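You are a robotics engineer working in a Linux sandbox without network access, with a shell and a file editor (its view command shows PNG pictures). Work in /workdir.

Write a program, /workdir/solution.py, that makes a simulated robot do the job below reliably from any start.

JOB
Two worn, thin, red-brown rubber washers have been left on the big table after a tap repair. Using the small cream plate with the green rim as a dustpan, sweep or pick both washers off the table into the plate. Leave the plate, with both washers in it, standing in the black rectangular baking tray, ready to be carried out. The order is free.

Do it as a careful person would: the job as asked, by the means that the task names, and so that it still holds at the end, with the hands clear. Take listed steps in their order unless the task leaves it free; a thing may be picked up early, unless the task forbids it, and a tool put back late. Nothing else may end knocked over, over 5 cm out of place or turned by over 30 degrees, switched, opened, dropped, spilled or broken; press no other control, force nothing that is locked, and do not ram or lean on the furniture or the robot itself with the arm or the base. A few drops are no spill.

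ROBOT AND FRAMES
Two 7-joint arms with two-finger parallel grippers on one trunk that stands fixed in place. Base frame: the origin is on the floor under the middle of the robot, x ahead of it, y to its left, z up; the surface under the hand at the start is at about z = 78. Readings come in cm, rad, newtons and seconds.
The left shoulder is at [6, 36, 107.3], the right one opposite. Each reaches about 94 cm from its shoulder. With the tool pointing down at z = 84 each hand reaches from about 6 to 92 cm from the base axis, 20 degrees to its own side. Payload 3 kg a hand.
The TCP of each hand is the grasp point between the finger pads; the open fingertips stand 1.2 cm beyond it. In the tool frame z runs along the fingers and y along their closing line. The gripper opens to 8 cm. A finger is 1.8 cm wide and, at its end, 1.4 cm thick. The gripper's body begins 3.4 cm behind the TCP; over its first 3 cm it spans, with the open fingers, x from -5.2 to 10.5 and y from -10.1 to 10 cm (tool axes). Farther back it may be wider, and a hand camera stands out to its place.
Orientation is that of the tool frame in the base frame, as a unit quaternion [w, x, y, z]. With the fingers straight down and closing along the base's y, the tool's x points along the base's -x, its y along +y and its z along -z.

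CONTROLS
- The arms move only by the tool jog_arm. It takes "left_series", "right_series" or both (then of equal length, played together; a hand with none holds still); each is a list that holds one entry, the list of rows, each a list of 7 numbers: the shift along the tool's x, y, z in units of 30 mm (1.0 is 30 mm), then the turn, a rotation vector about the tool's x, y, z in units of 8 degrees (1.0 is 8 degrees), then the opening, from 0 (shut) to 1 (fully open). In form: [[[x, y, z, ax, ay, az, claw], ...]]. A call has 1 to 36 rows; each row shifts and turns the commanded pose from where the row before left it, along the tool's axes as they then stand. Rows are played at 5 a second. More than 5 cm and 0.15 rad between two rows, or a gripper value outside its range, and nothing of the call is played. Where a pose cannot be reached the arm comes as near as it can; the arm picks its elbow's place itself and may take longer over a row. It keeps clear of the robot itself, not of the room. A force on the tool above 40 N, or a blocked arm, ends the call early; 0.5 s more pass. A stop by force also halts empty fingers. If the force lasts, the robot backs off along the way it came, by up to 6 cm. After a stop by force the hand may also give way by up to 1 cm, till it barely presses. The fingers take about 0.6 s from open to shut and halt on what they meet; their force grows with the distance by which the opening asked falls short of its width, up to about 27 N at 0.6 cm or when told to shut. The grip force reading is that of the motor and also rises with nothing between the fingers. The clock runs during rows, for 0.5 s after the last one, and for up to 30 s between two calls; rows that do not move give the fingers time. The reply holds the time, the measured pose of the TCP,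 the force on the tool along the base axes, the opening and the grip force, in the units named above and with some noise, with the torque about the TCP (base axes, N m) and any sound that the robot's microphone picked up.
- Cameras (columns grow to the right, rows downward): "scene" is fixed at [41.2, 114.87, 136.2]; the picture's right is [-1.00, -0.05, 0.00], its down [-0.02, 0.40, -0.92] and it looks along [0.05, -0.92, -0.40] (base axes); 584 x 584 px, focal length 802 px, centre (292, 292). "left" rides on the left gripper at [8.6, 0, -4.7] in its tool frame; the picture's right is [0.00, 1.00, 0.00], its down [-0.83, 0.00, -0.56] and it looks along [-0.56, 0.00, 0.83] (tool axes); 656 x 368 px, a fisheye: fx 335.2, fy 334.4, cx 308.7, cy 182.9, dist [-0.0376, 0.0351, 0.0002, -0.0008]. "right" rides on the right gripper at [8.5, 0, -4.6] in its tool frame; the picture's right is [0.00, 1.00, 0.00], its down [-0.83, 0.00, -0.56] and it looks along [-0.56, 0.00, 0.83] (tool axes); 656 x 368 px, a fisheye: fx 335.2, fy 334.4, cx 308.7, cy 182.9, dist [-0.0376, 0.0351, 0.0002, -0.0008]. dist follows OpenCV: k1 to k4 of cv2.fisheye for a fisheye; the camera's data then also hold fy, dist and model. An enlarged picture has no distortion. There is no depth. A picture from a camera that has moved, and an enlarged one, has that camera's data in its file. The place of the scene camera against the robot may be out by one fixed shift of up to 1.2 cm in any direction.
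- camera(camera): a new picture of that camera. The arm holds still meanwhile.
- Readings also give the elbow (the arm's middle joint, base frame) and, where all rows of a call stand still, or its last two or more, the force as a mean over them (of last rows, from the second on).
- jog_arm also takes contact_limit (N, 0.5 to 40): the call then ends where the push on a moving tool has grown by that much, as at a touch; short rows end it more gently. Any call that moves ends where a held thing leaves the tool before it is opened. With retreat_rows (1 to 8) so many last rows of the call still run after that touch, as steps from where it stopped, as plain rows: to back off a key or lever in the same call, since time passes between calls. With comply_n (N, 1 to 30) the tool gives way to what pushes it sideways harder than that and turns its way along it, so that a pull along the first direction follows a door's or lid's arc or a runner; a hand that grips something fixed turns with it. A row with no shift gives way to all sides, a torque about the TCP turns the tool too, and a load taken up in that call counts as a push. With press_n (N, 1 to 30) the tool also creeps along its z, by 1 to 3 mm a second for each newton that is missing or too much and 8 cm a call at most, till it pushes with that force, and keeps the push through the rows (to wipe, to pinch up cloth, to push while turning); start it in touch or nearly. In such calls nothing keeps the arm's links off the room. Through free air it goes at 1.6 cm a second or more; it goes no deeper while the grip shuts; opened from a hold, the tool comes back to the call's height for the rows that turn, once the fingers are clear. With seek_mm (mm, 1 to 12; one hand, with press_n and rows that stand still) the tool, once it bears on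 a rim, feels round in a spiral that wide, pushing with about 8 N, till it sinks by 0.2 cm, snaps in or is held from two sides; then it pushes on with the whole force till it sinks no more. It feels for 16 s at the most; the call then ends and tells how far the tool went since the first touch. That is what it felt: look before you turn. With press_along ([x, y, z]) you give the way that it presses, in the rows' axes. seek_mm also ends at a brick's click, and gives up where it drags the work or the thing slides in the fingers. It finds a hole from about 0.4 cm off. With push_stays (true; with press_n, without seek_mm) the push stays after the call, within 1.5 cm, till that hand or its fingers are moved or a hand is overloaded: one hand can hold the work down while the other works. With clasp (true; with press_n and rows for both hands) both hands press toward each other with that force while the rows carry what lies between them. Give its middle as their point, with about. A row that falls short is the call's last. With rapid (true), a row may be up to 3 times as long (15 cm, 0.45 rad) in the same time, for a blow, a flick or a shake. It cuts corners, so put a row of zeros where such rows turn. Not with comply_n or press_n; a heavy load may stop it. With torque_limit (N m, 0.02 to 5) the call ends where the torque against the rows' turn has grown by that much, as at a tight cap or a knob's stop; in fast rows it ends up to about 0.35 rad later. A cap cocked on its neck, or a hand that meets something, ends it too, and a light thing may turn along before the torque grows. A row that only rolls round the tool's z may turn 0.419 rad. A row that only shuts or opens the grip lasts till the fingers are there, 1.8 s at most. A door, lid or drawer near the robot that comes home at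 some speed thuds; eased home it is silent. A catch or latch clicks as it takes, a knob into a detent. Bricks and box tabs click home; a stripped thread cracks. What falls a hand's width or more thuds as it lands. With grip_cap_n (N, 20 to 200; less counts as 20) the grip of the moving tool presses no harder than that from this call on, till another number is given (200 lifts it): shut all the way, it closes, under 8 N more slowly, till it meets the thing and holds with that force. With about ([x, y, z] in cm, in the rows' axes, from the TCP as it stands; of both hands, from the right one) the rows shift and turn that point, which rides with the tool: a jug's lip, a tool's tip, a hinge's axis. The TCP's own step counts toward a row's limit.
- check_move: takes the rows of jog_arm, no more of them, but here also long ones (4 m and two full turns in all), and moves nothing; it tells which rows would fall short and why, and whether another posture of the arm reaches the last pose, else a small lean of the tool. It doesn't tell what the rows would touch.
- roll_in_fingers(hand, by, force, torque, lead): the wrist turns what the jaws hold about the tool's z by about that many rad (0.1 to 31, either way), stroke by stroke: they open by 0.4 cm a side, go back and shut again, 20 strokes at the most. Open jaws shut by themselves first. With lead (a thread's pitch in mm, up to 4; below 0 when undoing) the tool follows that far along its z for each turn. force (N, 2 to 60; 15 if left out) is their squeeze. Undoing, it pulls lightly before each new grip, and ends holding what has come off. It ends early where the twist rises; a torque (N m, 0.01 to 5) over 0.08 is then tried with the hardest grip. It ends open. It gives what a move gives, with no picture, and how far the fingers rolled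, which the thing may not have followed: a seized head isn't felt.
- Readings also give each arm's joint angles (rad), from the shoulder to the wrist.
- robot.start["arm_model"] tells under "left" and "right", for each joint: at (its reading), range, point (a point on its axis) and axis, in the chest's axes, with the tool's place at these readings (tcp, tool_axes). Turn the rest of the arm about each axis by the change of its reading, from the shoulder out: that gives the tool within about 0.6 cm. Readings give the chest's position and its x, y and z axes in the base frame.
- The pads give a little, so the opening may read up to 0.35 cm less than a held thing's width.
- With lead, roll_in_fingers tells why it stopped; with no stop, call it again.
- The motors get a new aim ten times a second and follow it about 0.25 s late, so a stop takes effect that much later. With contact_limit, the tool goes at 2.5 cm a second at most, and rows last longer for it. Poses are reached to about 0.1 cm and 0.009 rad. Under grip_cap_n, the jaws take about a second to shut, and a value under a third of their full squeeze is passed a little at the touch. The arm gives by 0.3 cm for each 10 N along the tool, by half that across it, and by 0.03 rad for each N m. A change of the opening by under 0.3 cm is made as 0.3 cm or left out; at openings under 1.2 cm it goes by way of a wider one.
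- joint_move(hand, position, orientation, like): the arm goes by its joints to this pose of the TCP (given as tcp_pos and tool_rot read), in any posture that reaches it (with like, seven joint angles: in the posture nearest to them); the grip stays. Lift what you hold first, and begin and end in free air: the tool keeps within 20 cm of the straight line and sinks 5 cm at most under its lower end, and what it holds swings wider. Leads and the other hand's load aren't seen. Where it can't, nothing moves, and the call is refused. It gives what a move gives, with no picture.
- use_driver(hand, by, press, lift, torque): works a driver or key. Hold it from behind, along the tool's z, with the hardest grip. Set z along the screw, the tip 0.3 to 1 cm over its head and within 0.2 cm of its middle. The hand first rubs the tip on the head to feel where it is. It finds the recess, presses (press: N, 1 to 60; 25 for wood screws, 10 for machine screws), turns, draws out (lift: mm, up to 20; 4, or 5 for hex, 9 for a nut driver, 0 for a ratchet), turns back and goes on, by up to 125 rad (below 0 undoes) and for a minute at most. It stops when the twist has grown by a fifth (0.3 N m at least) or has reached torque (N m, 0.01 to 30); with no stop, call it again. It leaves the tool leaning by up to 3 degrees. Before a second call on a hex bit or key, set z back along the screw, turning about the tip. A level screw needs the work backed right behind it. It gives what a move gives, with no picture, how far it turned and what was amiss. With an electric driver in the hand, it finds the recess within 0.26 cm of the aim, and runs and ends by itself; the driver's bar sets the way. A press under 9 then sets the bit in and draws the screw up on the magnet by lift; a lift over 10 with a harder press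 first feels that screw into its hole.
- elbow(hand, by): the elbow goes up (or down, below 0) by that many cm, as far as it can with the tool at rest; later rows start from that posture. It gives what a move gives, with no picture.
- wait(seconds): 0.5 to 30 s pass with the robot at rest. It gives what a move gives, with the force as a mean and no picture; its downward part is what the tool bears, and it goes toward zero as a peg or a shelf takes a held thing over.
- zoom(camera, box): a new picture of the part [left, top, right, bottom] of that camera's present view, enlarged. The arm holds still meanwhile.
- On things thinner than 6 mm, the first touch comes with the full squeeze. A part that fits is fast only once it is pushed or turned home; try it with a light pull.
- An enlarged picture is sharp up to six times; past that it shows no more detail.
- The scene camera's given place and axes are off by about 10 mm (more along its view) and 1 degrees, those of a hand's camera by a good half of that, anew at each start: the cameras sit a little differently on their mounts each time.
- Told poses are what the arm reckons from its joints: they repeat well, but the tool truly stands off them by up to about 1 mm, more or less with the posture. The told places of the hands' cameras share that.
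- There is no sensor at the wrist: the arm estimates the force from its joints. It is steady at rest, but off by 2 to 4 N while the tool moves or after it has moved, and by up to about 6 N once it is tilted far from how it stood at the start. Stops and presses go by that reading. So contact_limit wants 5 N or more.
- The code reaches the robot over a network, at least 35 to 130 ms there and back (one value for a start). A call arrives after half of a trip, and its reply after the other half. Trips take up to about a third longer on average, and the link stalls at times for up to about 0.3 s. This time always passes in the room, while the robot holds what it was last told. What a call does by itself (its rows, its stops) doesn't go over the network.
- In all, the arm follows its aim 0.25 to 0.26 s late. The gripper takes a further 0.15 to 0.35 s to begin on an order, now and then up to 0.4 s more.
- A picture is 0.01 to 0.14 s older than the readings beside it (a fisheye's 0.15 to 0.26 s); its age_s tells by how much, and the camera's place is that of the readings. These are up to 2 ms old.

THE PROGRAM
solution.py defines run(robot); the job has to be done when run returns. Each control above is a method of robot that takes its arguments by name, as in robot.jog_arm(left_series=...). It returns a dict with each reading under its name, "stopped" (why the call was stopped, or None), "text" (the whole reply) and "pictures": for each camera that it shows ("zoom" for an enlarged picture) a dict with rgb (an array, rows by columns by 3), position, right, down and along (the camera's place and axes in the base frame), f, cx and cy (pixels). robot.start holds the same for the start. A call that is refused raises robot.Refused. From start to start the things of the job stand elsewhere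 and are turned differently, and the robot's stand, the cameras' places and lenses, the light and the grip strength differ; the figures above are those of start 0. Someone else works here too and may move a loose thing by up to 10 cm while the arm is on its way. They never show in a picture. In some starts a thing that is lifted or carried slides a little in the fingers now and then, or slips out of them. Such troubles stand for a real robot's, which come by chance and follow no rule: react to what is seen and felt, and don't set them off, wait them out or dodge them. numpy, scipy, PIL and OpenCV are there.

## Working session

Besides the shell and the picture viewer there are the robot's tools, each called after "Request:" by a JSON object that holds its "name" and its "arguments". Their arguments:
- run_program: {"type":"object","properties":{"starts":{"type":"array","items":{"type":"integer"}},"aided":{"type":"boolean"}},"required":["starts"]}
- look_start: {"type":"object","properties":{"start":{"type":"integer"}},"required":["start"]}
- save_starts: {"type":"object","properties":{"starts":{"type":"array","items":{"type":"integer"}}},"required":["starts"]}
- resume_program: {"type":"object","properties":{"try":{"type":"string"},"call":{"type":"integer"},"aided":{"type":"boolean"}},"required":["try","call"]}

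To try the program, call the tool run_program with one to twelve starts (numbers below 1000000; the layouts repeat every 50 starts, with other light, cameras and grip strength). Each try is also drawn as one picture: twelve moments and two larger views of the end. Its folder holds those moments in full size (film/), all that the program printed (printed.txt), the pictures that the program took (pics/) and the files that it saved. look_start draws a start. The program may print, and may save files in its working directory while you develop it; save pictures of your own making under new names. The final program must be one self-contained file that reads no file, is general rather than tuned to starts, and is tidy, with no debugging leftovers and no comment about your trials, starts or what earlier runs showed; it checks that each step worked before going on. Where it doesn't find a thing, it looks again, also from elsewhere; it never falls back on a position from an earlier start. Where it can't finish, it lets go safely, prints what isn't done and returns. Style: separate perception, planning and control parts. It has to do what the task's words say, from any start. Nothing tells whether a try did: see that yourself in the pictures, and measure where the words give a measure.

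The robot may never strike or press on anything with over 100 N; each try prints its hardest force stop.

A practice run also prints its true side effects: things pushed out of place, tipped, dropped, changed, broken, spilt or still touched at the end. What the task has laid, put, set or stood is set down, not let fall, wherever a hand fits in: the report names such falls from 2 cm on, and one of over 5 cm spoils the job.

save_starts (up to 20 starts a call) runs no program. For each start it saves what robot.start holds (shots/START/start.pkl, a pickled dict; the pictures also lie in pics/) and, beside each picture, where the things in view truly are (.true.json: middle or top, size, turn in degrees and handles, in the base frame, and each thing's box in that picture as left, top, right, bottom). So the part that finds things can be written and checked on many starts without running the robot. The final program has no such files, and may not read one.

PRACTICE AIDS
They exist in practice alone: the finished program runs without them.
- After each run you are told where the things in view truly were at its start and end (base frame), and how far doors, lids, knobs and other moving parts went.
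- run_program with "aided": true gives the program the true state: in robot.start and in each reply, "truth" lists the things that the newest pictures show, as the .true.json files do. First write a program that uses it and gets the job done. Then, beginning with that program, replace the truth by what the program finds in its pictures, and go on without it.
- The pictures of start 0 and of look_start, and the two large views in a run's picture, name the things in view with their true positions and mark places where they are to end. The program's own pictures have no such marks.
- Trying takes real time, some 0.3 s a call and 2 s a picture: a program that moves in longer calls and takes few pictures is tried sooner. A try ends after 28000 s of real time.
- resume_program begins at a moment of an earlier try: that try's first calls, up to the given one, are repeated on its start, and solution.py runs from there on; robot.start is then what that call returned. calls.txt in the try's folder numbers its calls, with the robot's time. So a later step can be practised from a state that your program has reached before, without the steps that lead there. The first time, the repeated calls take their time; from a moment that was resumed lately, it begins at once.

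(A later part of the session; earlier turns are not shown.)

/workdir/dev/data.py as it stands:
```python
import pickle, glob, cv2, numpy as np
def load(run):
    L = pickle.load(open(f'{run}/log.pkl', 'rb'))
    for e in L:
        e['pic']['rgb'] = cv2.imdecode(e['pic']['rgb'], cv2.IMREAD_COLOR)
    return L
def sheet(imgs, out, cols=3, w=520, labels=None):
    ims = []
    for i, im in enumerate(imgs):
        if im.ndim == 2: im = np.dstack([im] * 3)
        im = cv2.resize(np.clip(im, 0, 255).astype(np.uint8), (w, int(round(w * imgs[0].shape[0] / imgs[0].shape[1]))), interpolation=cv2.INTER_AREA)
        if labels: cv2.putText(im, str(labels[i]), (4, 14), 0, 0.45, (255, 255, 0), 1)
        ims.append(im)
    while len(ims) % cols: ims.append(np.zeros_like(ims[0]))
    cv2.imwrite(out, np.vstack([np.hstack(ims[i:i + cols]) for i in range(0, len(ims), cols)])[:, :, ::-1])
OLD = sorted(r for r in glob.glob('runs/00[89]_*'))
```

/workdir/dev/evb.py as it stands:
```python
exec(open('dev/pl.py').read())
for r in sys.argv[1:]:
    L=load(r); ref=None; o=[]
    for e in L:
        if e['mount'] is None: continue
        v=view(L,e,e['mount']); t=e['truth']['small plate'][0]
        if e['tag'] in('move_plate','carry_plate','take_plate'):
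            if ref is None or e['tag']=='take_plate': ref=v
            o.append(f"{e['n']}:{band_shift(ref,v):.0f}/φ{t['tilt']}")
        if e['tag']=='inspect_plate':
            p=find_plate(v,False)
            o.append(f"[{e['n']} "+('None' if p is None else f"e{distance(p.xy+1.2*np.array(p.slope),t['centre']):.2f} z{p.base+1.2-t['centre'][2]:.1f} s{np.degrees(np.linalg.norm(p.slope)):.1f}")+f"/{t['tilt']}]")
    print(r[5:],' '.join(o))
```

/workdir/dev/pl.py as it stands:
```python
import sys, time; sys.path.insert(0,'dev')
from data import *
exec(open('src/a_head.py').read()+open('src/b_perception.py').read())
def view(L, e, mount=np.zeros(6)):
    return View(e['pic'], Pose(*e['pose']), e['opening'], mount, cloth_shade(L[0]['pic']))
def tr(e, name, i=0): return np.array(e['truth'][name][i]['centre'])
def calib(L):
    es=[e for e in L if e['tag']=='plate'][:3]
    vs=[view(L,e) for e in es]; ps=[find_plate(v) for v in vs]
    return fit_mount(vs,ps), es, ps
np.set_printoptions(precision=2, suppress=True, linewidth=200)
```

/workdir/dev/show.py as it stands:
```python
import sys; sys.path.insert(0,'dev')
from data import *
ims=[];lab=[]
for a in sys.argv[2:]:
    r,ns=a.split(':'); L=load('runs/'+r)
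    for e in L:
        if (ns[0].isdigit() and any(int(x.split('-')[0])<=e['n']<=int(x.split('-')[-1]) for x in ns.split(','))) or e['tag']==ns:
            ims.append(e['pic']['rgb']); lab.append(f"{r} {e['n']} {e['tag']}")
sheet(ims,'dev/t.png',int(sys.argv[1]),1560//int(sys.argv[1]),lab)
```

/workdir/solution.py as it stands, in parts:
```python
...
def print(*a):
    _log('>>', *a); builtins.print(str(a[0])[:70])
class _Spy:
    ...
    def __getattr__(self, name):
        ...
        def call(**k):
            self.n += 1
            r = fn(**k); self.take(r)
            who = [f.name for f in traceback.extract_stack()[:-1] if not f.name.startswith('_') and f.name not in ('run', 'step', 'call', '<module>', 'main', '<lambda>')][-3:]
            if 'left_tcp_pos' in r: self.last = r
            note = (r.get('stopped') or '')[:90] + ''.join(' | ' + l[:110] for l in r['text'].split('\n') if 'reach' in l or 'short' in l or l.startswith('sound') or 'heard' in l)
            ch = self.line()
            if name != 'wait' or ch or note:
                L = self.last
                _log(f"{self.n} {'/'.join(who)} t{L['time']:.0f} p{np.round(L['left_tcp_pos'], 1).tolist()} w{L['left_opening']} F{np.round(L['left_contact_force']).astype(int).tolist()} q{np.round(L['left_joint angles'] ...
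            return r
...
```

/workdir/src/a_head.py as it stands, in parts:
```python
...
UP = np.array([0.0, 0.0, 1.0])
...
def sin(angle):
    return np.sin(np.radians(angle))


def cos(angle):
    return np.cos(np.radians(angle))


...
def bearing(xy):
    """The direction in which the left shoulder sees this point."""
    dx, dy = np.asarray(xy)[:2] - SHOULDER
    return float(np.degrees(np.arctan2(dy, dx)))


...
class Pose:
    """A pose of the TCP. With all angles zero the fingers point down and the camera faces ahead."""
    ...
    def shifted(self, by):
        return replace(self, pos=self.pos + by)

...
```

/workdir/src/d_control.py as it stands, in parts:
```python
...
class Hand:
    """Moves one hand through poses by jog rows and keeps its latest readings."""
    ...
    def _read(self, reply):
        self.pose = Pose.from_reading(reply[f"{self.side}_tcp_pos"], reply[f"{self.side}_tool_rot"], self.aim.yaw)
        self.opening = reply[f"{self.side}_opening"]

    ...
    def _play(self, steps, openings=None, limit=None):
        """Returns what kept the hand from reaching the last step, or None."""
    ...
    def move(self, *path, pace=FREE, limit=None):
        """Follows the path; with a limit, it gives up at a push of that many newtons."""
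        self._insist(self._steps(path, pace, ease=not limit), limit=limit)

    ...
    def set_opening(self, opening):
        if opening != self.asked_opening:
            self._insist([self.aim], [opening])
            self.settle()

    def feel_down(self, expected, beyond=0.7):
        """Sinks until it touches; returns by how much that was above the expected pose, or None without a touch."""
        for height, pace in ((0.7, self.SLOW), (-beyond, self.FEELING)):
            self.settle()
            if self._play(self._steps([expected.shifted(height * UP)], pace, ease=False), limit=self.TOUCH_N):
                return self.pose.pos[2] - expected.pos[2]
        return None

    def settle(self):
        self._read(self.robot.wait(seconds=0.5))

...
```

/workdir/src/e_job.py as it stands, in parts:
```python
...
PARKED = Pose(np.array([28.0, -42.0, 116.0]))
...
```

```bash
cd /workdir; python dev/brief.py 015 | cut -c1-700; sed -n '/take_plate/,$p' runs/015_start8/log.txt | grep -v "look/keep\|picture/settle" | head -48 | cut -c1-260
```

```text
015_start0 !76:fetch_washer:the held thing left the tool; th; SB:r14 the held thing left the tool; the command; Done: the plate stands in the tray with both was
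015_start1 65:tray moved 7.7 in reach_for_washer; Done: the plate stands in the tray with both was
015_start2 Done: the plate stands in the tray with both was
015_start3 Done: the plate stands in the tray with both was
015_start8 128:cork moved 1.8 in move_plate; 131:tray moved 2.1 in move_plate; 134:tray moved 5.9 in move_plate; 137:tray moved 6.8 in move_plate; !138:put_plate_down:the force on the tool passed its; !139:put_plate_down:the force on the tool changed by; !140:put_plate_down:the force on the tool changed by; The plate slid in the fingers and was set down.; 144:plate moved 6.6 in look_from; 144:cork moved 27.4 in look_from; 144:washer moved 25.3 in look_from; 145:cork moved 8.0 in travel; 145:washer moved 20.8 in travel; !146:travel:| heard: thud, thud; 146:washer moved 45.4 in look_from; SB:the tray is not to be seen.; SB:the tray is not to be seen.; SB:the tray is not to be seen.; SB:the tra
015_start10 !95:<genexpr>:| left hand would fall short: ro; SB:the finger did not get under the plate's lip.; !122:<genexpr>:| left hand would fall short: ro; !123:<genexpr>:| left hand would fall short: ro; !124:<genexpr>:| left hand would fall short: ro; !125:<genexpr>:| left hand would fall short: ro; SB:the finger did not get under the plate's lip.; !152:<genexpr>:| left hand would fall short: ro; !153:<genexpr>:| left hand would fall short: ro; !154:<genexpr>:| left hand would fall short: ro; !155:<genexpr>:| left hand would fall short: ro; SB:the finger did not get under the plate's lip.; !182:<genexpr>:| left hand would fall short: ro; !183:<genexpr>:| left hand would fall short: ro; 
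015_start21 The plate slid in the fingers and was set down.; Done: the plate stands in the tray with both was
015_start24 !72:fetch_washer:the force on the tool passed its; !108:take_plate:the force on the tool passed its; SB:r7 the force on the tool passed its limit at ; 109:plate moved 1.0 in recover; 109:washer moved 1.3 in recover; !131:take_plate:the force on the tool passed its; SB:r7 the force on the tool passed its limit at ; !132:recover:the force on the tool passed its; Traceback (most recent call last):; File "solution.py", line 1239, in run; if self.step():; ~~~~~~~~~^^; File "solution.py", line 1228, in step; self.move_plate(); ~~~~~~~~~~~~~~~^^; File "solution.py", line 1183, in move_plate; seated = self.take_plate(move.pickup); File "solution.py", line 1136, in take_plate; hand.move_w
104 move_plate/take_plate/move t162 p[38.5, -32.2, 82.8] w6.51 F[-3, 2, 1] q[1.2, -0.4, 1.0, -0.1]  
106 move_plate/take_plate/feel_down t165 p[38.4, -32.2, 80.3] w6.51 F[-1, 2, -1] q[1.2, -0.4, 0.9, -0.0]  
108 move_plate/take_plate/feel_down t169 p[38.4, -32.2, 79.6] w6.47 F[-1, 3, 0] q[1.2, -0.4, 0.9, -0.0]  !! stopped in row 12 (left hand): the force on the tool changed by as much as was asked; the 
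109 move_plate/take_plate/move t171 p[39.7, -32.0, 79.6] w6.59 F[-9, 2, 4] q[1.2, -0.4, 0.9, -0.1] washer(45.2,-28.4,78.7)/0 washer(46.7,-32.0,78.7)/0 
110 move_plate/take_plate/move_while_opening t175 p[38.6, -32.2, 80.1] w3.18 F[2, 3, 5] q[1.2, -0.4, 0.9, -0.0] plate(45.0,-30.9,79.5)/3 washer(44.9,-28.4,78.9)/3 washer(46.5,-32.0,78.9)/3 
111 move_plate/take_plate/set_opening t180 p[38.4, -32.4, 80.5] w2.29 F[-3, 3, 10] q[1.2, -0.4, 0.9, -0.0] plate(45.1,-31.0,79.6)/5 washer(45.0,-28.4,79.1)/5 washer(46.6,-32.0,79.0)/5 
113 move_plate/take_plate/move t188 p[40.0, -31.9, 83.2] w0.48 F[-3, 4, -3] q[1.3, -0.7, 0.9, 0.3] plate(46.0,-30.5,80.9)/20 washer(45.8,-28.0,80.2)/20 washer(47.4,-31.6,79.9)/20 
116 move_plate/carry_plate/move t190 p[40.0, -31.9, 86.8] w0.55 F[-1, 3, -1] q[1.3, -0.7, 1.0, 0.3] plate(46.1,-30.5,82.2)/32 washer(48.9,-28.0,79.6)/32 washer(49.8,-31.0,79.4)/32 
119 move_plate/carry_plate/move t193 p[42.8, -25.7, 86.8] w0.55 F[-2, 2, 4] q[1.6, -0.8, 0.8, 0.3] plate(48.8,-24.4,82.2)/32 washer(51.7,-22.0,79.5)/32 washer(52.5,-24.8,79.4)/32 
122 move_plate/carry_plate/move t196 p[45.9, -19.7, 86.8] w0.55 F[-1, 0, 4] q[1.8, -0.9, 0.7, 0.3] plate(52.0,-18.4,82.2)/32 washer(54.9,-16.0,79.5)/32 washer(55.7,-18.8,79.4)/32 
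125 move_plate/carry_plate/move t199 p[49.4, -14.2, 86.8] w0.55 F[-1, 1, 2] q[1.9, -0.9, 0.6, 0.3] plate(55.5,-12.9,82.2)/32 washer(58.5,-10.7,79.5)/32 washer(59.2,-13.3,79.3)/32 cork(66.0,-16.1,79.2)/90 
128 move_plate/carry_plate/move t202 p[53.5, -9.4, 86.8] w0.55 F[-2, 3, 4] q[2.0, -1.0, 0.5, 0.2] plate(59.5,-8.2,82.3)/32 washer(62.6,-6.0,79.5)/32 washer(63.3,-8.5,79.4)/32 cork(67.7,-15.6,79.2)/90 
131 move_plate/carry_plate/move t206 p[58.2, -5.2, 86.9] w0.55 F[-5, 2, 7] q[2.0, -1.0, 0.4, 0.2] plate(64.3,-4.3,82.3)/32 tray(80.6,10.3,79.2)/0 washer(67.5,-2.5,79.5)/32 washer(68.0,-4.8,79.4)/32 cork(67.8,-15.6,79.2)/90 
134 move_plate/carry_plate/move t209 p[63.4, -1.6, 86.8] w0.55 F[-7, -6, 4] q[1.9, -0.9, 0.4, 0.0] plate(69.5,-3.3,82.8)/35 tray(86.6,11.1,79.2)/0 washer(73.0,-2.9,79.8)/35 washer(73.1,-5.2,80.4)/35 
137 move_plate/move t213 p[75.2, 3.5, 88.1] w0.41 F[-11, -13, 18] q[1.6, -0.8, 0.3, -0.3] plate(79.3,-5.0,86.2)/52 tray(93.3,12.8,79.2)/0 washer(81.7,-4.2,82.2)/52 washer(82.2,-6.4,82.8)/52 
138 move_plate/put_plate_down/move t214 p[75.3, 3.2, 87.7] w0.41 F[0, 1, 3] q[1.6, -0.8, 0.2, -0.3] plate(79.5,-5.3,85.9)/50 washer(82.0,-4.4,82.0)/50 washer(82.5,-6.6,82.6)/50 !! stopped in row 6 (left hand): the force on the tool passed its limit at 42 N (th
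139 move_plate/put_plate_down/move t216 p[75.1, 3.2, 87.6] w0.41 F[1, 1, 2] q[1.7, -0.8, 0.2, -0.2] plate(79.4,-5.3,85.8)/50 washer(81.8,-4.3,82.0)/50 washer(82.4,-6.5,82.5)/50 !! stopped in row 6 (left hand): the force on the tool changed by as much as was as
140 move_plate/put_plate_down/move t218 p[75.3, 3.2, 87.8] w0.41 F[1, -2, 0] q[1.6, -0.8, 0.3, -0.3] plate(79.5,-5.3,85.9)/51 washer(81.7,-4.2,82.0)/51 washer(82.4,-6.4,82.4)/51 !! stopped in row 6 (left hand): the force on the tool changed by as much as was a
142 move_plate/put_plate_down/move t223 p[75.3, 3.3, 91.7] w0.41 F[-1, 4, -5] q[1.7, -0.8, 0.3, -0.4] plate(79.7,-5.1,89.7)/51 washer(81.8,-3.9,85.8)/51 washer(82.6,-6.1,86.1)/51 
>> The plate slid in the fingers and was set down.
143 look_from/travel/move t224 p[75.4, 3.4, 92.9] w0.41 F[1, 4, -4] q[1.7, -0.7, 0.3, -0.4] plate(79.7,-5.0,90.9)/51 washer(81.8,-3.8,87.0)/51 washer(82.6,-6.0,87.3)/51 
144 look_from/travel/set_opening t225 p[75.4, 3.2, 92.9] w7.99 F[1, 4, 1] q[1.7, -0.8, 0.3, -0.4] plate(73.3,-6.5,79.2)/0 washer(73.7,20.2,79.2)/88 washer(78.2,-9.9,79.4)/39 cork(41.9,-24.6,79.2)/90 
145 travel/set_opening/settle t226 p[75.4, 3.2, 92.9] w7.99 F[1, 4, 1] q[1.7, -0.8, 0.3, -0.4] washer(77.5,40.7,78.6)/48 washer(78.2,-9.9,79.3)/35 cork(33.9,-24.2,79.2)/90 
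146 look_from/travel/move t230 p[74.4, 8.5, 101.8] w7.99 F[0, 3, -2] q[1.2, -0.1, 1.2, 0.0] washer(92.4,83.6,0.1)/0 washer(78.2,-9.9,79.3)/35 !!  | heard: thud, thud
149 look_from/travel/move t234 p[70.1, 0.0, 101.8] w7.99 F[-1, 5, -1] q[1.3, -0.1, 1.2, -0.5]  
152 look_from/travel/move t237 p[65.7, 14.4, 113.8] w7.99 F[-1, 3, -1] q[1.6, -0.0, 1.3, 0.0]  
155 look_from/travel/move t241 p[78.7, 23.0, 113.8] w7.99 F[-1, 3, 0] q[0.9, -0.1, 1.6, -0.8]  
158 look_from/travel/move t245 p[49.9, 8.0, 119.9] w7.99 F[-2, 3, -1] q[1.6, 0.2, 1.8, 0.5]  
161 look_from/travel/move t249 p[64.8, 18.9, 113.8] w7.99 F[-1, 2, 0] q[1.7, -0.0, 1.3, 0.0]  
164 look_from/travel/move t252 p[79.1, 25.6, 113.8] w7.99 F[-2, 2, 0] q[0.9, -0.1, 1.6, -0.8]  
167 look_from/travel/move t258 p[41.8, 40.0, 119.8] w7.99 F[0, 1, -2] q[2.1, -0.0, 1.8, -0.1]  
170 look_from/travel/move t263 p[40.0, -0.1, 117.9] w7.99 F[0, 5, -1] q[1.8, 0.0, 1.6, 0.0]  
173 look_from/travel/move t269 p[75.2, 29.4, 113.8] w7.99 F[-2, 3, -1] q[1.3, -0.0, 1.4, 0.0]  
176 look_from/travel/move t273 p[78.5, 22.1, 113.8] w7.99 F[-2, 3, -1] q[0.9, -0.1, 1.6, -0.8]  
179 look_from/travel/move t278 p[49.8, 25.0, 121.7] w7.99 F[-1, 2, 0] q[2.1, 0.1, 1.4, 0.2]  
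182 look_from/travel/move t282 p[75.4, 22.7, 113.7] w7.99 F[-2, 4, 0] q[1.2, -0.1, 1.5, 0.0]  
185 look_from/travel/move t286 p[78.6, 22.1, 113.8] w7.99 F[-3, 2, -1] q[0.9, -0.2, 1.6, -0.7]  
188 look_from/travel/move t292 p[35.9, 44.9, 117.7] w7.99 F[-1, 0, 0] q[2.4, 0.1, 1.7, 0.4]  
191 look_from/travel/move t297 p[63.7, 18.9, 113.7] w7.99 F[-2, 4, 0] q[1.7, -0.0, 1.3, 0.0]  
194 look_from/travel/move t301 p[79.1, 25.5, 113.7] w7.99 F[-2, 2, -2] q[0.9, -0.2, 1.6, -0.7]  
>> Setback: the tray is not to be seen.
197 recover/move t303 p[79.1, 25.5, 113.7] w7.99 F[-2, 2, -2] q[0.9, -0.2, 1.6, -0.7]  
198 look_from/travel/move t306 p[67.4, -2.6, 101.8] w7.99 F[-1, 5, 1] q[1.3, -0.2, 1.2, 0.1]  
201 look_from/travel/move t310 p[65.6, 14.4, 113.8] w7.99 F[-1, 2, -1] q[1.6, -0.1, 1.3, 0.0]  
204 look_from/travel/move t313 p[78.7, 23.0, 113.7] w7.99 F[-2, 2, 0] q[0.9, -0.2, 1.6, -0.7]  
207 look_from/travel/move t318 p[50.0, 8.0, 119.8] w7.99 F[0, 3, -2] q[1.6, 0.1, 1.8, 0.5]  
210 look_from/travel/move t322 p[64.7, 18.9, 113.7] w7.99 F[-2, 4, 1] q[1.7, -0.0, 1.3, 0.0]  
213 look_from/travel/move t325 p[79.1, 25.5, 113.8] w7.99 F[-1, 2, 0] q[0.9, -0.1, 1.6, -0.8]  
```

```bash
cd /workdir; sed -n '/reach_for_plate/,$p' runs/015_start24/log.txt | grep -v "look/keep\|picture/settle" | head -32 | cut -c1-260
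```

```text
95 reach_for_plate/<genexpr>/can_follow t143 p[41.2, 55.6, 113.9] w8.0 F[0, -2, 0] q[2.4, 0.2, 1.3, -0.2]  !!  | every row is in reach
96 reach_for_plate/travel/set_opening t144 p[41.2, 55.6, 113.9] w6.48 F[-1, -1, 1] q[2.4, 0.2, 1.3, -0.2]  
98 reach_for_plate/travel/move t149 p[37.2, 26.4, 92.9] w6.48 F[0, -1, 0] q[2.9, 0.6, 0.8, -0.8]  
99 reach_for_plate/travel/move t152 p[37.2, 26.4, 82.8] w6.48 F[0, -1, 1] q[2.9, 0.4, 0.3, -0.7]  
102 move_plate/take_plate/move t154 p[37.2, 26.4, 82.8] w6.48 F[0, -1, 1] q[2.9, 0.4, 0.3, -0.7]  
104 move_plate/take_plate/feel_down t157 p[37.3, 26.5, 80.2] w6.48 F[0, 0, -1] q[2.9, -0.0, 0.2, -0.4]  
106 move_plate/take_plate/feel_down t160 p[37.3, 26.5, 79.6] w6.48 F[0, 0, 0] q[2.9, -0.1, 0.2, -0.4]  !! stopped in row 9 (left hand): the force on the tool changed by as much as was asked; the c
107 move_plate/take_plate/move t162 p[36.3, 25.2, 79.6] w6.52 F[0, 1, 2] q[2.9, -0.1, 0.1, -0.3] plate(32.6,20.7,79.2)/0 washer(30.3,21.8,78.7)/0 washer(32.6,18.9,78.7)/0 
108 move_plate/take_plate/move_while_opening t164 p[36.5, 25.2, 79.7] w5.52 F[1, -2, -2] q[2.9, -0.1, 0.2, -0.4] plate(32.5,20.5,79.2)/1 washer(30.2,21.6,78.7)/1 washer(32.5,18.7,78.7)/1 !! stopped in row 7 (left hand): the force on the tool passed its limit a
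>> Setback: stopped in row 7 (left hand): the force on the tool passed its limit at 47 N (the readings are from after the stop); the commanded pose is now the measured one.
109 recover/move t167 p[36.6, 25.3, 92.9] w2.92 F[0, 0, -1] q[2.9, 0.7, 0.8, -0.9] plate(31.9,19.7,79.2)/0 washer(29.5,20.7,78.6)/0 washer(31.6,17.7,78.6)/0 
110 look_from/travel/set_opening t169 p[36.6, 25.3, 92.9] w7.96 F[0, 0, -1] q[2.9, 0.7, 0.8, -0.9]  
112 look_from/travel/move t171 p[26.6, 24.5, 101.8] w7.96 F[0, 0, -1] q[3.0, 0.6, 1.4, -0.5]  
115 look_from/travel/move t176 p[41.3, 55.5, 114.0] w7.96 F[0, -1, 0] q[2.4, 0.2, 1.3, -0.2]  
118 reach_for_plate/<genexpr>/can_follow t177 p[41.2, 55.5, 114.0] w7.96 F[0, -1, 0] q[2.4, 0.2, 1.3, -0.2]  !!  | every row is in reach
119 reach_for_plate/travel/set_opening t179 p[41.2, 55.5, 114.0] w6.48 F[0, -1, 0] q[2.4, 0.2, 1.3, -0.2]  
121 reach_for_plate/travel/move t184 p[36.7, 24.9, 92.9] w6.48 F[0, -1, -1] q[2.9, 0.6, 0.8, -0.8]  
122 reach_for_plate/travel/move t186 p[36.6, 25.0, 82.7] w6.48 F[0, -1, 0] q[2.9, 0.3, 0.3, -0.7]  
125 move_plate/take_plate/move t188 p[36.6, 25.0, 82.7] w6.48 F[0, -1, 0] q[2.9, 0.3, 0.3, -0.7]  
127 move_plate/take_plate/feel_down t191 p[36.7, 24.9, 80.1] w6.48 F[0, -2, 0] q[2.9, -0.1, 0.2, -0.4]  
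129 move_plate/take_plate/feel_down t195 p[36.7, 25.0, 79.6] w6.48 F[0, -1, 0] q[2.9, -0.2, 0.1, -0.3]  !! stopped in row 8 (left hand): the force on the tool changed by as much as was asked; the c
130 move_plate/take_plate/move t197 p[35.7, 23.8, 79.6] w6.56 F[3, 3, 4] q[2.9, -0.1, 0.1, -0.3] plate(31.8,19.6,79.2)/0 washer(29.4,20.6,78.7)/0 washer(31.6,17.6,78.7)/0 
131 move_plate/take_plate/move_while_opening t198 p[35.8, 23.9, 79.5] w5.36 F[-1, 1, 9] q[2.9, -0.1, 0.1, -0.3] plate(31.5,19.3,79.2)/0 washer(29.1,20.3,78.7)/0 washer(31.3,17.3,78.7)/0 !! stopped in row 7 (left hand): the force on the tool passed its limit at
>> Setback: stopped in row 7 (left hand): the force on the tool passed its limit at 40 N (the readings are from after the stop); the commanded pose is now the measured one.
132 recover/move t199 p[36.0, 23.5, 79.7] w4.8 F[0, -2, 0] q[2.9, -0.0, 0.2, -0.4] plate(31.5,19.0,79.3)/1 washer(29.2,20.1,78.7)/1 washer(31.2,17.0,78.7)/1 !! stopped in row 3 (left hand): the force on the tool passed its limit at 69 N (the readings
Traceback (most recent call last):
  File "solution.py", line 1239, in run
    if self.step():
       ~~~~~~~~~^^
  File "solution.py", line 1228, in step
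    self.move_plate()
    ~~~~~~~~~~~~~~~^^
```

```bash
cd /workdir; grep -h "take_plate" runs/015_start10/log.txt | grep -v "look/keep\|picture/settle" | sed 's/move_plate\///; s/washer.*//; s/!! stopped in row/!!/' | cut -c1-150 | head -28; grep -B2 -A1 "^72 " runs/015_start24/log.txt | cut -c1-260; python dev/evb.py runs/015_start{0,1,2,3,8,10,21} | sed 's/\[[^]]*\] *//g'; python dev/show.py 3 015_start8:115,118,121 015_start21:take_plate 015_start24:101; wc -l src/*.py
```

```text
103 take_plate/move t167 p[50.3, -25.5, 82.9] w6.47 F[0, 2, 1] q[1.3, -0.4, 0.9, -0.4]  
105 take_plate/feel_down t170 p[50.2, -25.5, 80.3] w6.47 F[-1, 1, 1] q[1.2, -0.4, 0.9, -0.4]  
107 take_plate/feel_down t174 p[50.3, -25.6, 79.8] w6.47 F[-1, 2, 2] q[1.2, -0.4, 0.9, -0.4] plate(57.2,-25.8,79.2)/0 
108 take_plate/move t176 p[51.6, -25.6, 79.8] w6.43 F[-2, 2, 4] q[1.2, -0.4, 0.9, -0.5] plate(58.4,-25.9,79.2)/0 
109 take_plate/move_while_opening t180 p[50.1, -25.5, 80.1] w3.34 F[0, 2, 1] q[1.3, -0.4, 0.9, -0.4] plate(57.7,-25.4,79.3)/1 
110 take_plate/set_opening t181 p[50.1, -25.5, 80.1] w3.32 F[0, 2, 0] q[1.3, -0.4, 0.9, -0.4]  
112 take_plate/move_while_opening t184 p[50.2, -25.5, 80.1] w6.52 F[0, 1, 1] q[1.3, -0.4, 0.9, -0.4] plate(57.6,-25.4,79.2)/0 
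133 take_plate/move t212 p[50.9, -24.0, 82.9] w6.5 F[0, 1, 1] q[1.3, -0.3, 0.9, -0.6]  
135 take_plate/feel_down t216 p[50.9, -23.9, 80.3] w6.5 F[1, 1, 0] q[1.3, -0.3, 0.8, -0.6]  
137 take_plate/feel_down t219 p[50.9, -24.0, 79.8] w6.5 F[0, 2, 1] q[1.3, -0.3, 0.8, -0.6]  !! 10 (left hand): the force on the tool changed by as muc
138 take_plate/move t221 p[52.2, -24.3, 79.8] w6.47 F[-3, 1, 5] q[1.3, -0.3, 0.9, -0.6] plate(58.8,-25.7,79.2)/0 
139 take_plate/move_while_opening t224 p[50.7, -24.0, 80.3] w3.33 F[0, 1, 4] q[1.4, -0.4, 0.8, -0.6] plate(58.3,-25.5,79.4)/2 
140 take_plate/set_opening t225 p[50.8, -24.0, 80.3] w3.29 F[0, 1, 5] q[1.4, -0.4, 0.8, -0.6] 
142 take_plate/move_while_opening t229 p[50.8, -24.0, 80.1] w6.53 F[0, 1, -1] q[1.3, -0.3, 0.8, -0.6] plate(58.3,-25.5,79.2)/0 
163 take_plate/move t258 p[51.8, -23.0, 82.8] w6.5 F[0, 3, 0] q[1.4, -0.2, 0.8, -0.9]  
165 take_plate/feel_down t260 p[51.8, -23.0, 80.3] w6.5 F[0, 2, 0] q[1.4, -0.3, 0.8, -0.9]  
167 take_plate/feel_down t264 p[51.8, -23.0, 79.8] w6.5 F[0, 2, 1] q[1.4, -0.3, 0.8, -0.8] plate(58.4,-25.5,79.2)/0 
168 take_plate/move t266 p[53.3, -23.5, 79.8] w6.48 F[-3, 3, 4] q[1.3, -0.3, 0.8, -0.9] plate(59.7,-25.9,79.2)/0 
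169 take_plate/move_while_opening t270 p[51.7, -22.9, 80.1] w3.2 F[-1, 1, 3] q[1.4, -0.3, 0.7, -0.8] plate(58.9,-25.4,79.3)/1 
170 take_plate/set_opening t270 p[51.7, -22.9, 80.3] w3.1 F[-2, 2, 6] q[1.4, -0.3, 0.7, -0.8] plate(58.9,-25.4,79.4)/2 
172 take_plate/move_while_opening t275 p[51.8, -22.9, 80.1] w6.54 F[1, 2, 0] q[1.4, -0.3, 0.8, -0.9] plate(59.1,-25.5,79.2)/0 
193 take_plate/move t304 p[52.6, -23.0, 82.8] w6.5 F[0, 0, 0] q[1.3, -0.2, 0.8, -0.9]  
195 take_plate/feel_down t307 p[52.6, -23.0, 80.2] w6.5 F[0, 1, -1] q[1.3, -0.2, 0.8, -0.9]  
197 take_plate/feel_down t311 p[52.6, -23.0, 79.8] w6.5 F[-1, 1, 1] q[1.3, -0.2, 0.8, -0.9]  !! 11 (left hand): the force on the tool changed by as mu
198 take_plate/move t312 p[54.0, -23.5, 79.6] w6.5 F[-1, 2, 0] q[1.2, -0.2, 0.8, -0.9] plate(59.5,-25.8,79.2)/0 
199 take_plate/move_while_opening t316 p[52.6, -23.0, 80.1] w3.05 F[1, 1, 2] q[1.4, -0.2, 0.8, -0.9] plate(59.0,-25.6,79.5)/3 
200 take_plate/set_opening t321 p[52.6, -23.2, 80.5] w2.23 F[1, 0, 7] q[1.4, -0.2, 0.7, -0.9] plate(59.2,-25.7,79.7)/5 
202 take_plate/move t328 p[54.0, -23.6, 83.3] w0.49 F[0, 2, -2] q[1.6, -0.5, 0.3, -0.5] plate(59.8,-25.9,80.9)/20 
68 fetch_washer/move t103 p[37.0, 42.4, 82.6] w4.2 F[0, 0, -1] q[3.0, 0.3, 0.2, -0.4]  
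70 fetch_washer/feel_down t106 p[37.0, 42.4, 80.0] w4.2 F[0, -1, 0] q[2.9, -0.7, 0.2, 0.3]  
72 fetch_washer/feel_down t110 p[37.0, 42.5, 79.2] w4.2 F[1, -2, 0] q[2.9, -0.8, 0.1, 0.4]  !! stopped in row 10 (left hand): the force on the tool passed its limit at 40 N (the reading
73 fetch_washer/set_opening t111 p[37.0, 42.5, 79.2] w2.24 F[1, -2, -1] q[2.9, -0.8, 0.1, 0.4] washer(36.9,42.5,78.2)/0 washer(32.8,19.1,78.6)/0 
015_start0 140:0/φ20 143:0/φ20 146:0/φ20 149:0/φ20 152:0/φ20 155:1/φ18 158:1/φ18 161:1/φ18 164:0/φ18 167:0/φ18 
015_start1 113:0/φ19 116:0/φ20 119:0/φ20 122:0/φ20 125:0/φ20 128:0/φ20 131:0/φ20 134:0/φ21 137:0/φ20 140:0/φ20 
015_start2 115:0/φ20 118:0/φ20 121:0/φ20 124:0/φ20 127:0/φ20 130:0/φ20 133:0/φ20 136:0/φ20 139:0/φ20 
015_start3 116:0/φ20 119:0/φ20 122:0/φ20 125:0/φ20 128:0/φ20 131:0/φ20 134:0/φ20 137:0/φ20 140:0/φ20 143:0/φ20 
015_start8 115:0/φ20 118:8/φ32 121:8/φ32 124:9/φ32 127:8/φ32 130:8/φ32 133:8/φ32 136:21/φ35 
015_start10 204:0/φ20 207:0/φ21 210:0/φ21 213:0/φ22 216:0/φ21 219:0/φ21 222:0/φ21 225:0/φ21 228:0/φ21 231:0/φ21 
015_start21 115:0/φ19 118:11/φ29 121:11/φ28 124:15/φ29 157:0/φ20 160:0/φ20 163:0/φ20 166:0/φ20 169:0/φ20 172:0/φ20 175:0/φ20 178:0/φ20 
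  221 src/a_head.py
  318 src/b_perception.py
  277 src/c_plan.py
  115 src/d_control.py
  318 src/e_job.py
 1249 total
```

View /workdir/dev/t.png

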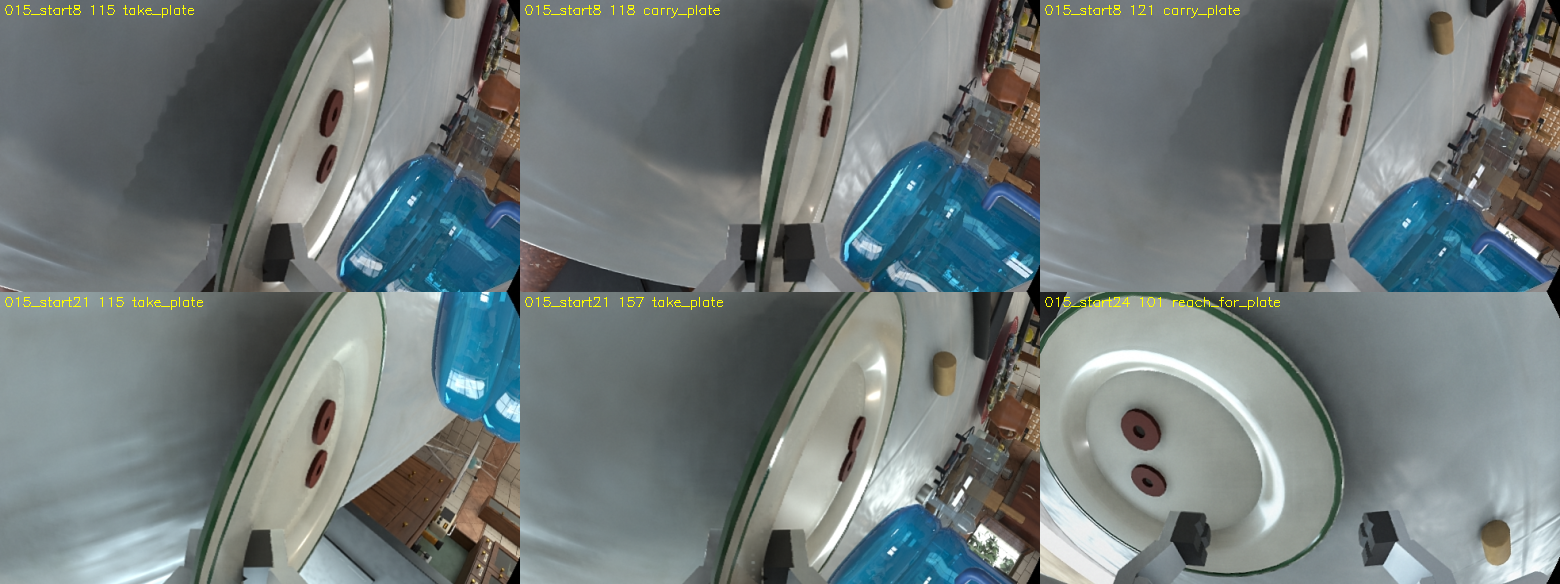

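```bash
cd /workdir; grep -h "^9[56] \|^12[23] " runs/015_start10/log.txt | cut -c1-300; python - <<'E'
exec(open('dev/pl.py').read())
L=load('runs/015_start10')
for e in L:
    if e['tag']=='reach_for_plate':
        P=Pose(*e['pose']); c=tr(e,'small plate')
        print(e['n'],round(P.yaw-bearing(c)),P.tilt.round(1),'plate',((c-P.pos)@P.axes)[:2],[((tr(e,'tap washer',i)-P.pos)@P.axes)[:2] for i in (0,1)])
E
cat > dev/x1.py <<'E'

import builtins
_f = open('log.txt', 'w')
def log(*a): builtins.print(*a, file=_f, flush=True)
class Spy:
    def __init__(s, r): s.r, s.start = r, r.start
    def __getattr__(s, n):
        def call(**k):
            s.last = r = getattr(s.r, n)(**k)
            if r.get('stopped') and 'passed' in r['stopped']: s.spikes.append(r['stopped'].split('limit at ')[1].split(' N')[0])
            return r
        return call
def run(robot):
    R = Spy(robot); R.spikes = []
    hand, other = Hand(R, 'left'), Hand(R, 'right')
    other.move(other.aim.shifted([-8, 0, 3]), PARKED)
    def q(): return f"q{np.round(R.last['left_joint angles'], 1).tolist()} el{np.round(R.last['left_elbow']).tolist()}"
    def F(): return R.last['left_contact_force'][2]
    first = True
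    for xy, el in (((35.0, 36.0), 0), ((35.0, 36.0), -8), ((55.0, 15.0), 0)):
        for tilt in (0.0, 4.5):
            z = 78 + 1.25 * cos(tilt) + 4.65 * sin(tilt)
            g = Pose(np.array([*xy, z]), bearing(xy) - 30, tilt)
            hand.set_opening(6.5)
            hand.move(g.shifted(10 * UP), g.shifted(3 * UP))
            if el and tilt == 0:
                hand._read(R.elbow(hand='left', by=el)); log('elbow', R.last['text'][:200].replace('\n', ' | '))
            out = []
            for i in range(4):
                R.spikes.clear(); rise = hand.feel_down(g)
                if first: log(R.last['text']); first = False
                out.append(f"{rise:.2f}/{F()}{R.spikes or ''}")
                hand.move(g.shifted(1.0 * UP), pace=hand.SLOW)
            log(xy, el, tilt, q(), 'touch', *out)
            out = []
            for rows in (2, 4, 12):
                for i in range(2):
                    R.spikes.clear(); rise = hand.feel_down(g)
                    hand._play([g.shifted((rise - 0.15) * UP)] * 2); hand.settle(); f = F()
                    hand._play([hand.aim] * rows, np.linspace(6.5, 4.0, rows + 1)[1:]); hand.settle()
                    out.append(f"r{rows}:{f}/{F()}{R.spikes or ''}")
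                    hand._play([g.shifted(1.0 * UP)] * 3, [hand.opening] * 3); hand._play([hand.aim] * 3, [6.5] * 3)
            log('   close', *out)
E
cat src/a_head.py src/b_perception.py src/c_plan.py src/d_control.py src/e_job.py dev/x1.py > solution.py
```

```text
95 reach_for_plate/<genexpr>/can_follow t154 p[49.8, 30.3, 114.0] w7.97 F[0, 2, 0] q[2.3, -0.0, 1.2, 0.0]  !!  | left hand would fall short: row 8, 9, 10, 11, 12, 13, 14 (row 8: the arm is stretched; short by 7.7 cm and 0.1
96 reach_for_plate/<genexpr>/can_follow t154 p[49.8, 30.3, 114.0] w7.97 F[0, 2, 0] q[2.3, -0.0, 1.2, 0.0]  !!  | every row is in reach
122 reach_for_plate/<genexpr>/can_follow t199 p[50.0, 30.3, 114.0] w8.0 F[-1, 2, 0] q[2.3, -0.0, 1.2, 0.0]  !!  | left hand would fall short: row 8, 9, 10, 11, 12, 13, 14, 15 (row 8: the arm is stretched; short by 2.2 cm and
123 reach_for_plate/<genexpr>/can_follow t199 p[50.0, 30.3, 114.0] w8.0 F[-1, 2, 0] q[2.3, -0.0, 1.2, 0.0]  !!  | left hand would fall short: row 8, 9, 10, 11, 12, 13, 14, 15 (row 8: the arm is stretched; short by 2.2 cm and
102 -40 4.3 plate [-0.06  6.61] [array([-0.09,  3.87]), array([2.44, 6.53])]
132 -50 4.1 plate [-0.08  6.66] [array([-0.8 ,  3.71]), array([2.27, 6.1 ])]
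162 -60 4.2 plate [-0.06  6.66] [array([-1.47,  3.51]), array([2.14, 5.63])]
192 -60 4.2 plate [-0.13  6.75] [array([-1.97,  3.01]), array([1.9 , 5.57])]
```

Request:
{"name": "run_program", "arguments": {"starts": [24]}}

```text
start 24: the program ran to its end; ended at 677 s after 490 calls; force stops 14, the hardest at 55 N; side effects: none; picture: runs/016_start24/film.png
truly, at the start (base frame, cm): tap washer middle [36.9, 42.4, 78.1], turned 2.0 degrees; small plate middle [32.8, 20.9, 79.2], turned 113.0 degrees; tap washer middle [47.0, 33.5, 78.1], turned -175.0 degrees; baking tray middle [53.5, 62.1, 79.2], turned -91.0 degrees; cork middle [52.9, 35.0, 79.2], turned 90.0 degrees; wrapped sweet middle [75.6, 64.0, 80.8], turned -52.0 degrees; wrapped sweet middle [74.3, 67.7, 79.2], turned -77.0 degrees; wrapped sweet middle [73.9, 71.5, 80.8], turned -102.0 degrees; wrapped sweet middle [77.4, 68.1, 82.4], turned -98.0 degrees; disc player plug middle [30.5, 85.0, 81.2], turned 90.0 degrees; wrapped sweet middle [78.8, 62.0, 79.2], turned -28.0 degrees; wrapped sweet middle [77.5, 68.8, 80.8], turned -80.0 degrees; empty carboy middle [79.5, 18.0, 103.0], turned 148.0 degrees; wrapped sweet middle [77.4, 69.5, 79.2], turned -89.0 degrees; wrapped sweet middle [82.5, 60.7, 80.8], turned 2.0 degrees; wrapped sweet middle [75.9, 74.8, 79.2], turned -127.0 degrees
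truly, at the end (base frame, cm): tap washer middle [36.9, 42.4, 78.1], turned 2.0 degrees; small plate middle [33.1, 19.6, 79.2], turned 105.0 degrees; tap washer middle [47.0, 33.5, 78.1], turned -175.0 degrees; baking tray middle [53.5, 62.1, 79.2], turned -91.0 degrees; cork middle [52.9, 35.0, 79.2], turned 90.0 degrees; empty carboy middle [79.5, 18.0, 103.0], turned 148.0 degrees; glass stopper middle [83.8, 32.8, 84.7], turned 90.0 degrees; toy drone middle [85.8, 42.5, 79.5], turned 94.0 degrees
```

```bash
cd /workdir; cut -c1-330 runs/016_start24/log.txt
```

```text
time: 17.6
left_tcp_pos: [35.05, 35.95, 79.26]
left_tool_rot: [0.001, 0.26, 0.966, 0.0]
left_contact_force: [-0.5, -0.3, -1.1]
left_ft_torque: [0.1, 0.15, -0.03]
left_opening: 6.48
left_grip_force: 0.1
left_joint angles: [-2.051, -0.185, 2.346, 2.937, 1.063, 0.15, -1.279]
left_elbow: [16.51, 28.51, 137.3]
right_tcp_pos: [27.96, -42.01, 116.02]
right_tool_rot: [0.0, 0.002, 1.0, 0.001]
right_contact_force: [-0.3, -0.3, 0.5]
right_ft_torque: [0.02, -0.02, -0.15]
right_opening: 8.0
right_grip_force: 0.1
right_joint angles: [0.457, -1.248, -0.415, 2.658, -0.394, 1.691, 0.272]
right_elbow: [-17.3, -51.2, 124.5]
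left joints allow a turn about the tool's z of: [2.793, -3.491]
chest position: [0.02, -0.01, 107.29]
chest axes: [[1.0, 0.0, 0.0], [0.0, 1.0, 0.0], [0.0, 0.0, 1.0]]
stops so far: 1, the hardest at 41 N
stopped in row 11 (left hand): the force on the tool passed its limit at 41 N (the readings are from after the stop); the commanded pose is now the measured one
(35.0, 36.0) 0 0.0 q[-1.9, -0.1, 2.1, 3.0, 0.8, 0.1, -1.1] el[15.0, 30.0, 138.0] touch 0.01/-1.1['41'] -0.01/-0.4 -0.01/-0.2 -0.03/0.7
   close r2:16.2/-0.5['40'] r2:7.4/-0.1['43'] r4:15.1/-0.6['40'] r4:14.5/0.0['40', '40'] r12:15.5/16.3 r12:8.5/-0.6['43']
(35.0, 36.0) 0 4.5 q[-1.7, -0.2, 2.0, 3.0, 0.9, 0.1, -1.1] el[14.0, 28.0, 138.0] touch -0.05/-0.7 -0.03/2.7 -0.01/0.4 -0.05/-1.8
   close r2:12.4/-1.1['55'] r2:7.6/-0.4 r4:10.2/0.0['50'] r4:5.6/-0.2 r12:14.5/-0.7['44'] r12:10.3/-0.5
elbow time: 226.2 | left_tcp_pos: [35.0, 35.97, 82.31] | left_tool_rot: [0.002, 0.256, 0.967, 0.0] | left_contact_force: [0.5, -1.9, -0.4] | left_ft_torque: [0.3, 0.01, 0.05] | left_opening: 6.44 | left_grip_force: 0.0
(35.0, 36.0) -8 0.0 q[-1.4, -0.7, 1.8, 2.9, 1.5, 0.7, -1.5] el[9.0, 13.0, 130.0] touch 0.00/-0.9 -0.02/-0.7 -0.01/-1.0 -0.03/1.2
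   close r2:2.8/-0.7['44'] r2:5.8/0.9['40'] r4:6.7/-0.1['40'] r4:4.1/3.7 r12:3.1/7.1 r12:3.1/0.3['40']
(35.0, 36.0) -8 4.5 q[-1.3, -0.7, 1.8, 2.9, 1.5, 0.6, -1.4] el[8.0, 14.0, 131.0] touch -0.03/1.0 0.01/-0.6 -0.03/0.5 0.01/-0.1
   close r2:3.0/0.8 r2:6.0/4.0 r4:6.2/0.3 r4:2.6/0.0 r12:6.9/4.5 r12:2.8/4.1
(55.0, 15.0) 0 0.0 q[-1.6, -0.9, 2.1, 2.2, 1.1, 0.8, -1.2] el[15.0, 10.0, 124.0] touch -0.01/-0.3 -0.02/-1.1 -0.01/-0.5 -0.02/0.4
   close r2:5.2/4.7 r2:3.0/5.7 r4:3.4/6.2 r4:5.5/5.5 r12:2.9/6.7 r12:5.2/4.9
(55.0, 15.0) 0 4.5 q[-1.6, -0.9, 2.1, 2.2, 1.1, 0.7, -1.2] el[14.0, 9.0, 124.0] touch -0.00/0.9 -0.03/-0.8 -0.00/0.6 -0.01/0.5
   close r2:5.1/1.1 r2:4.2/2.5 r4:4.7/1.9 r4:4.3/2.2 r12:5.1/2.3 r12:2.3/1.6
```

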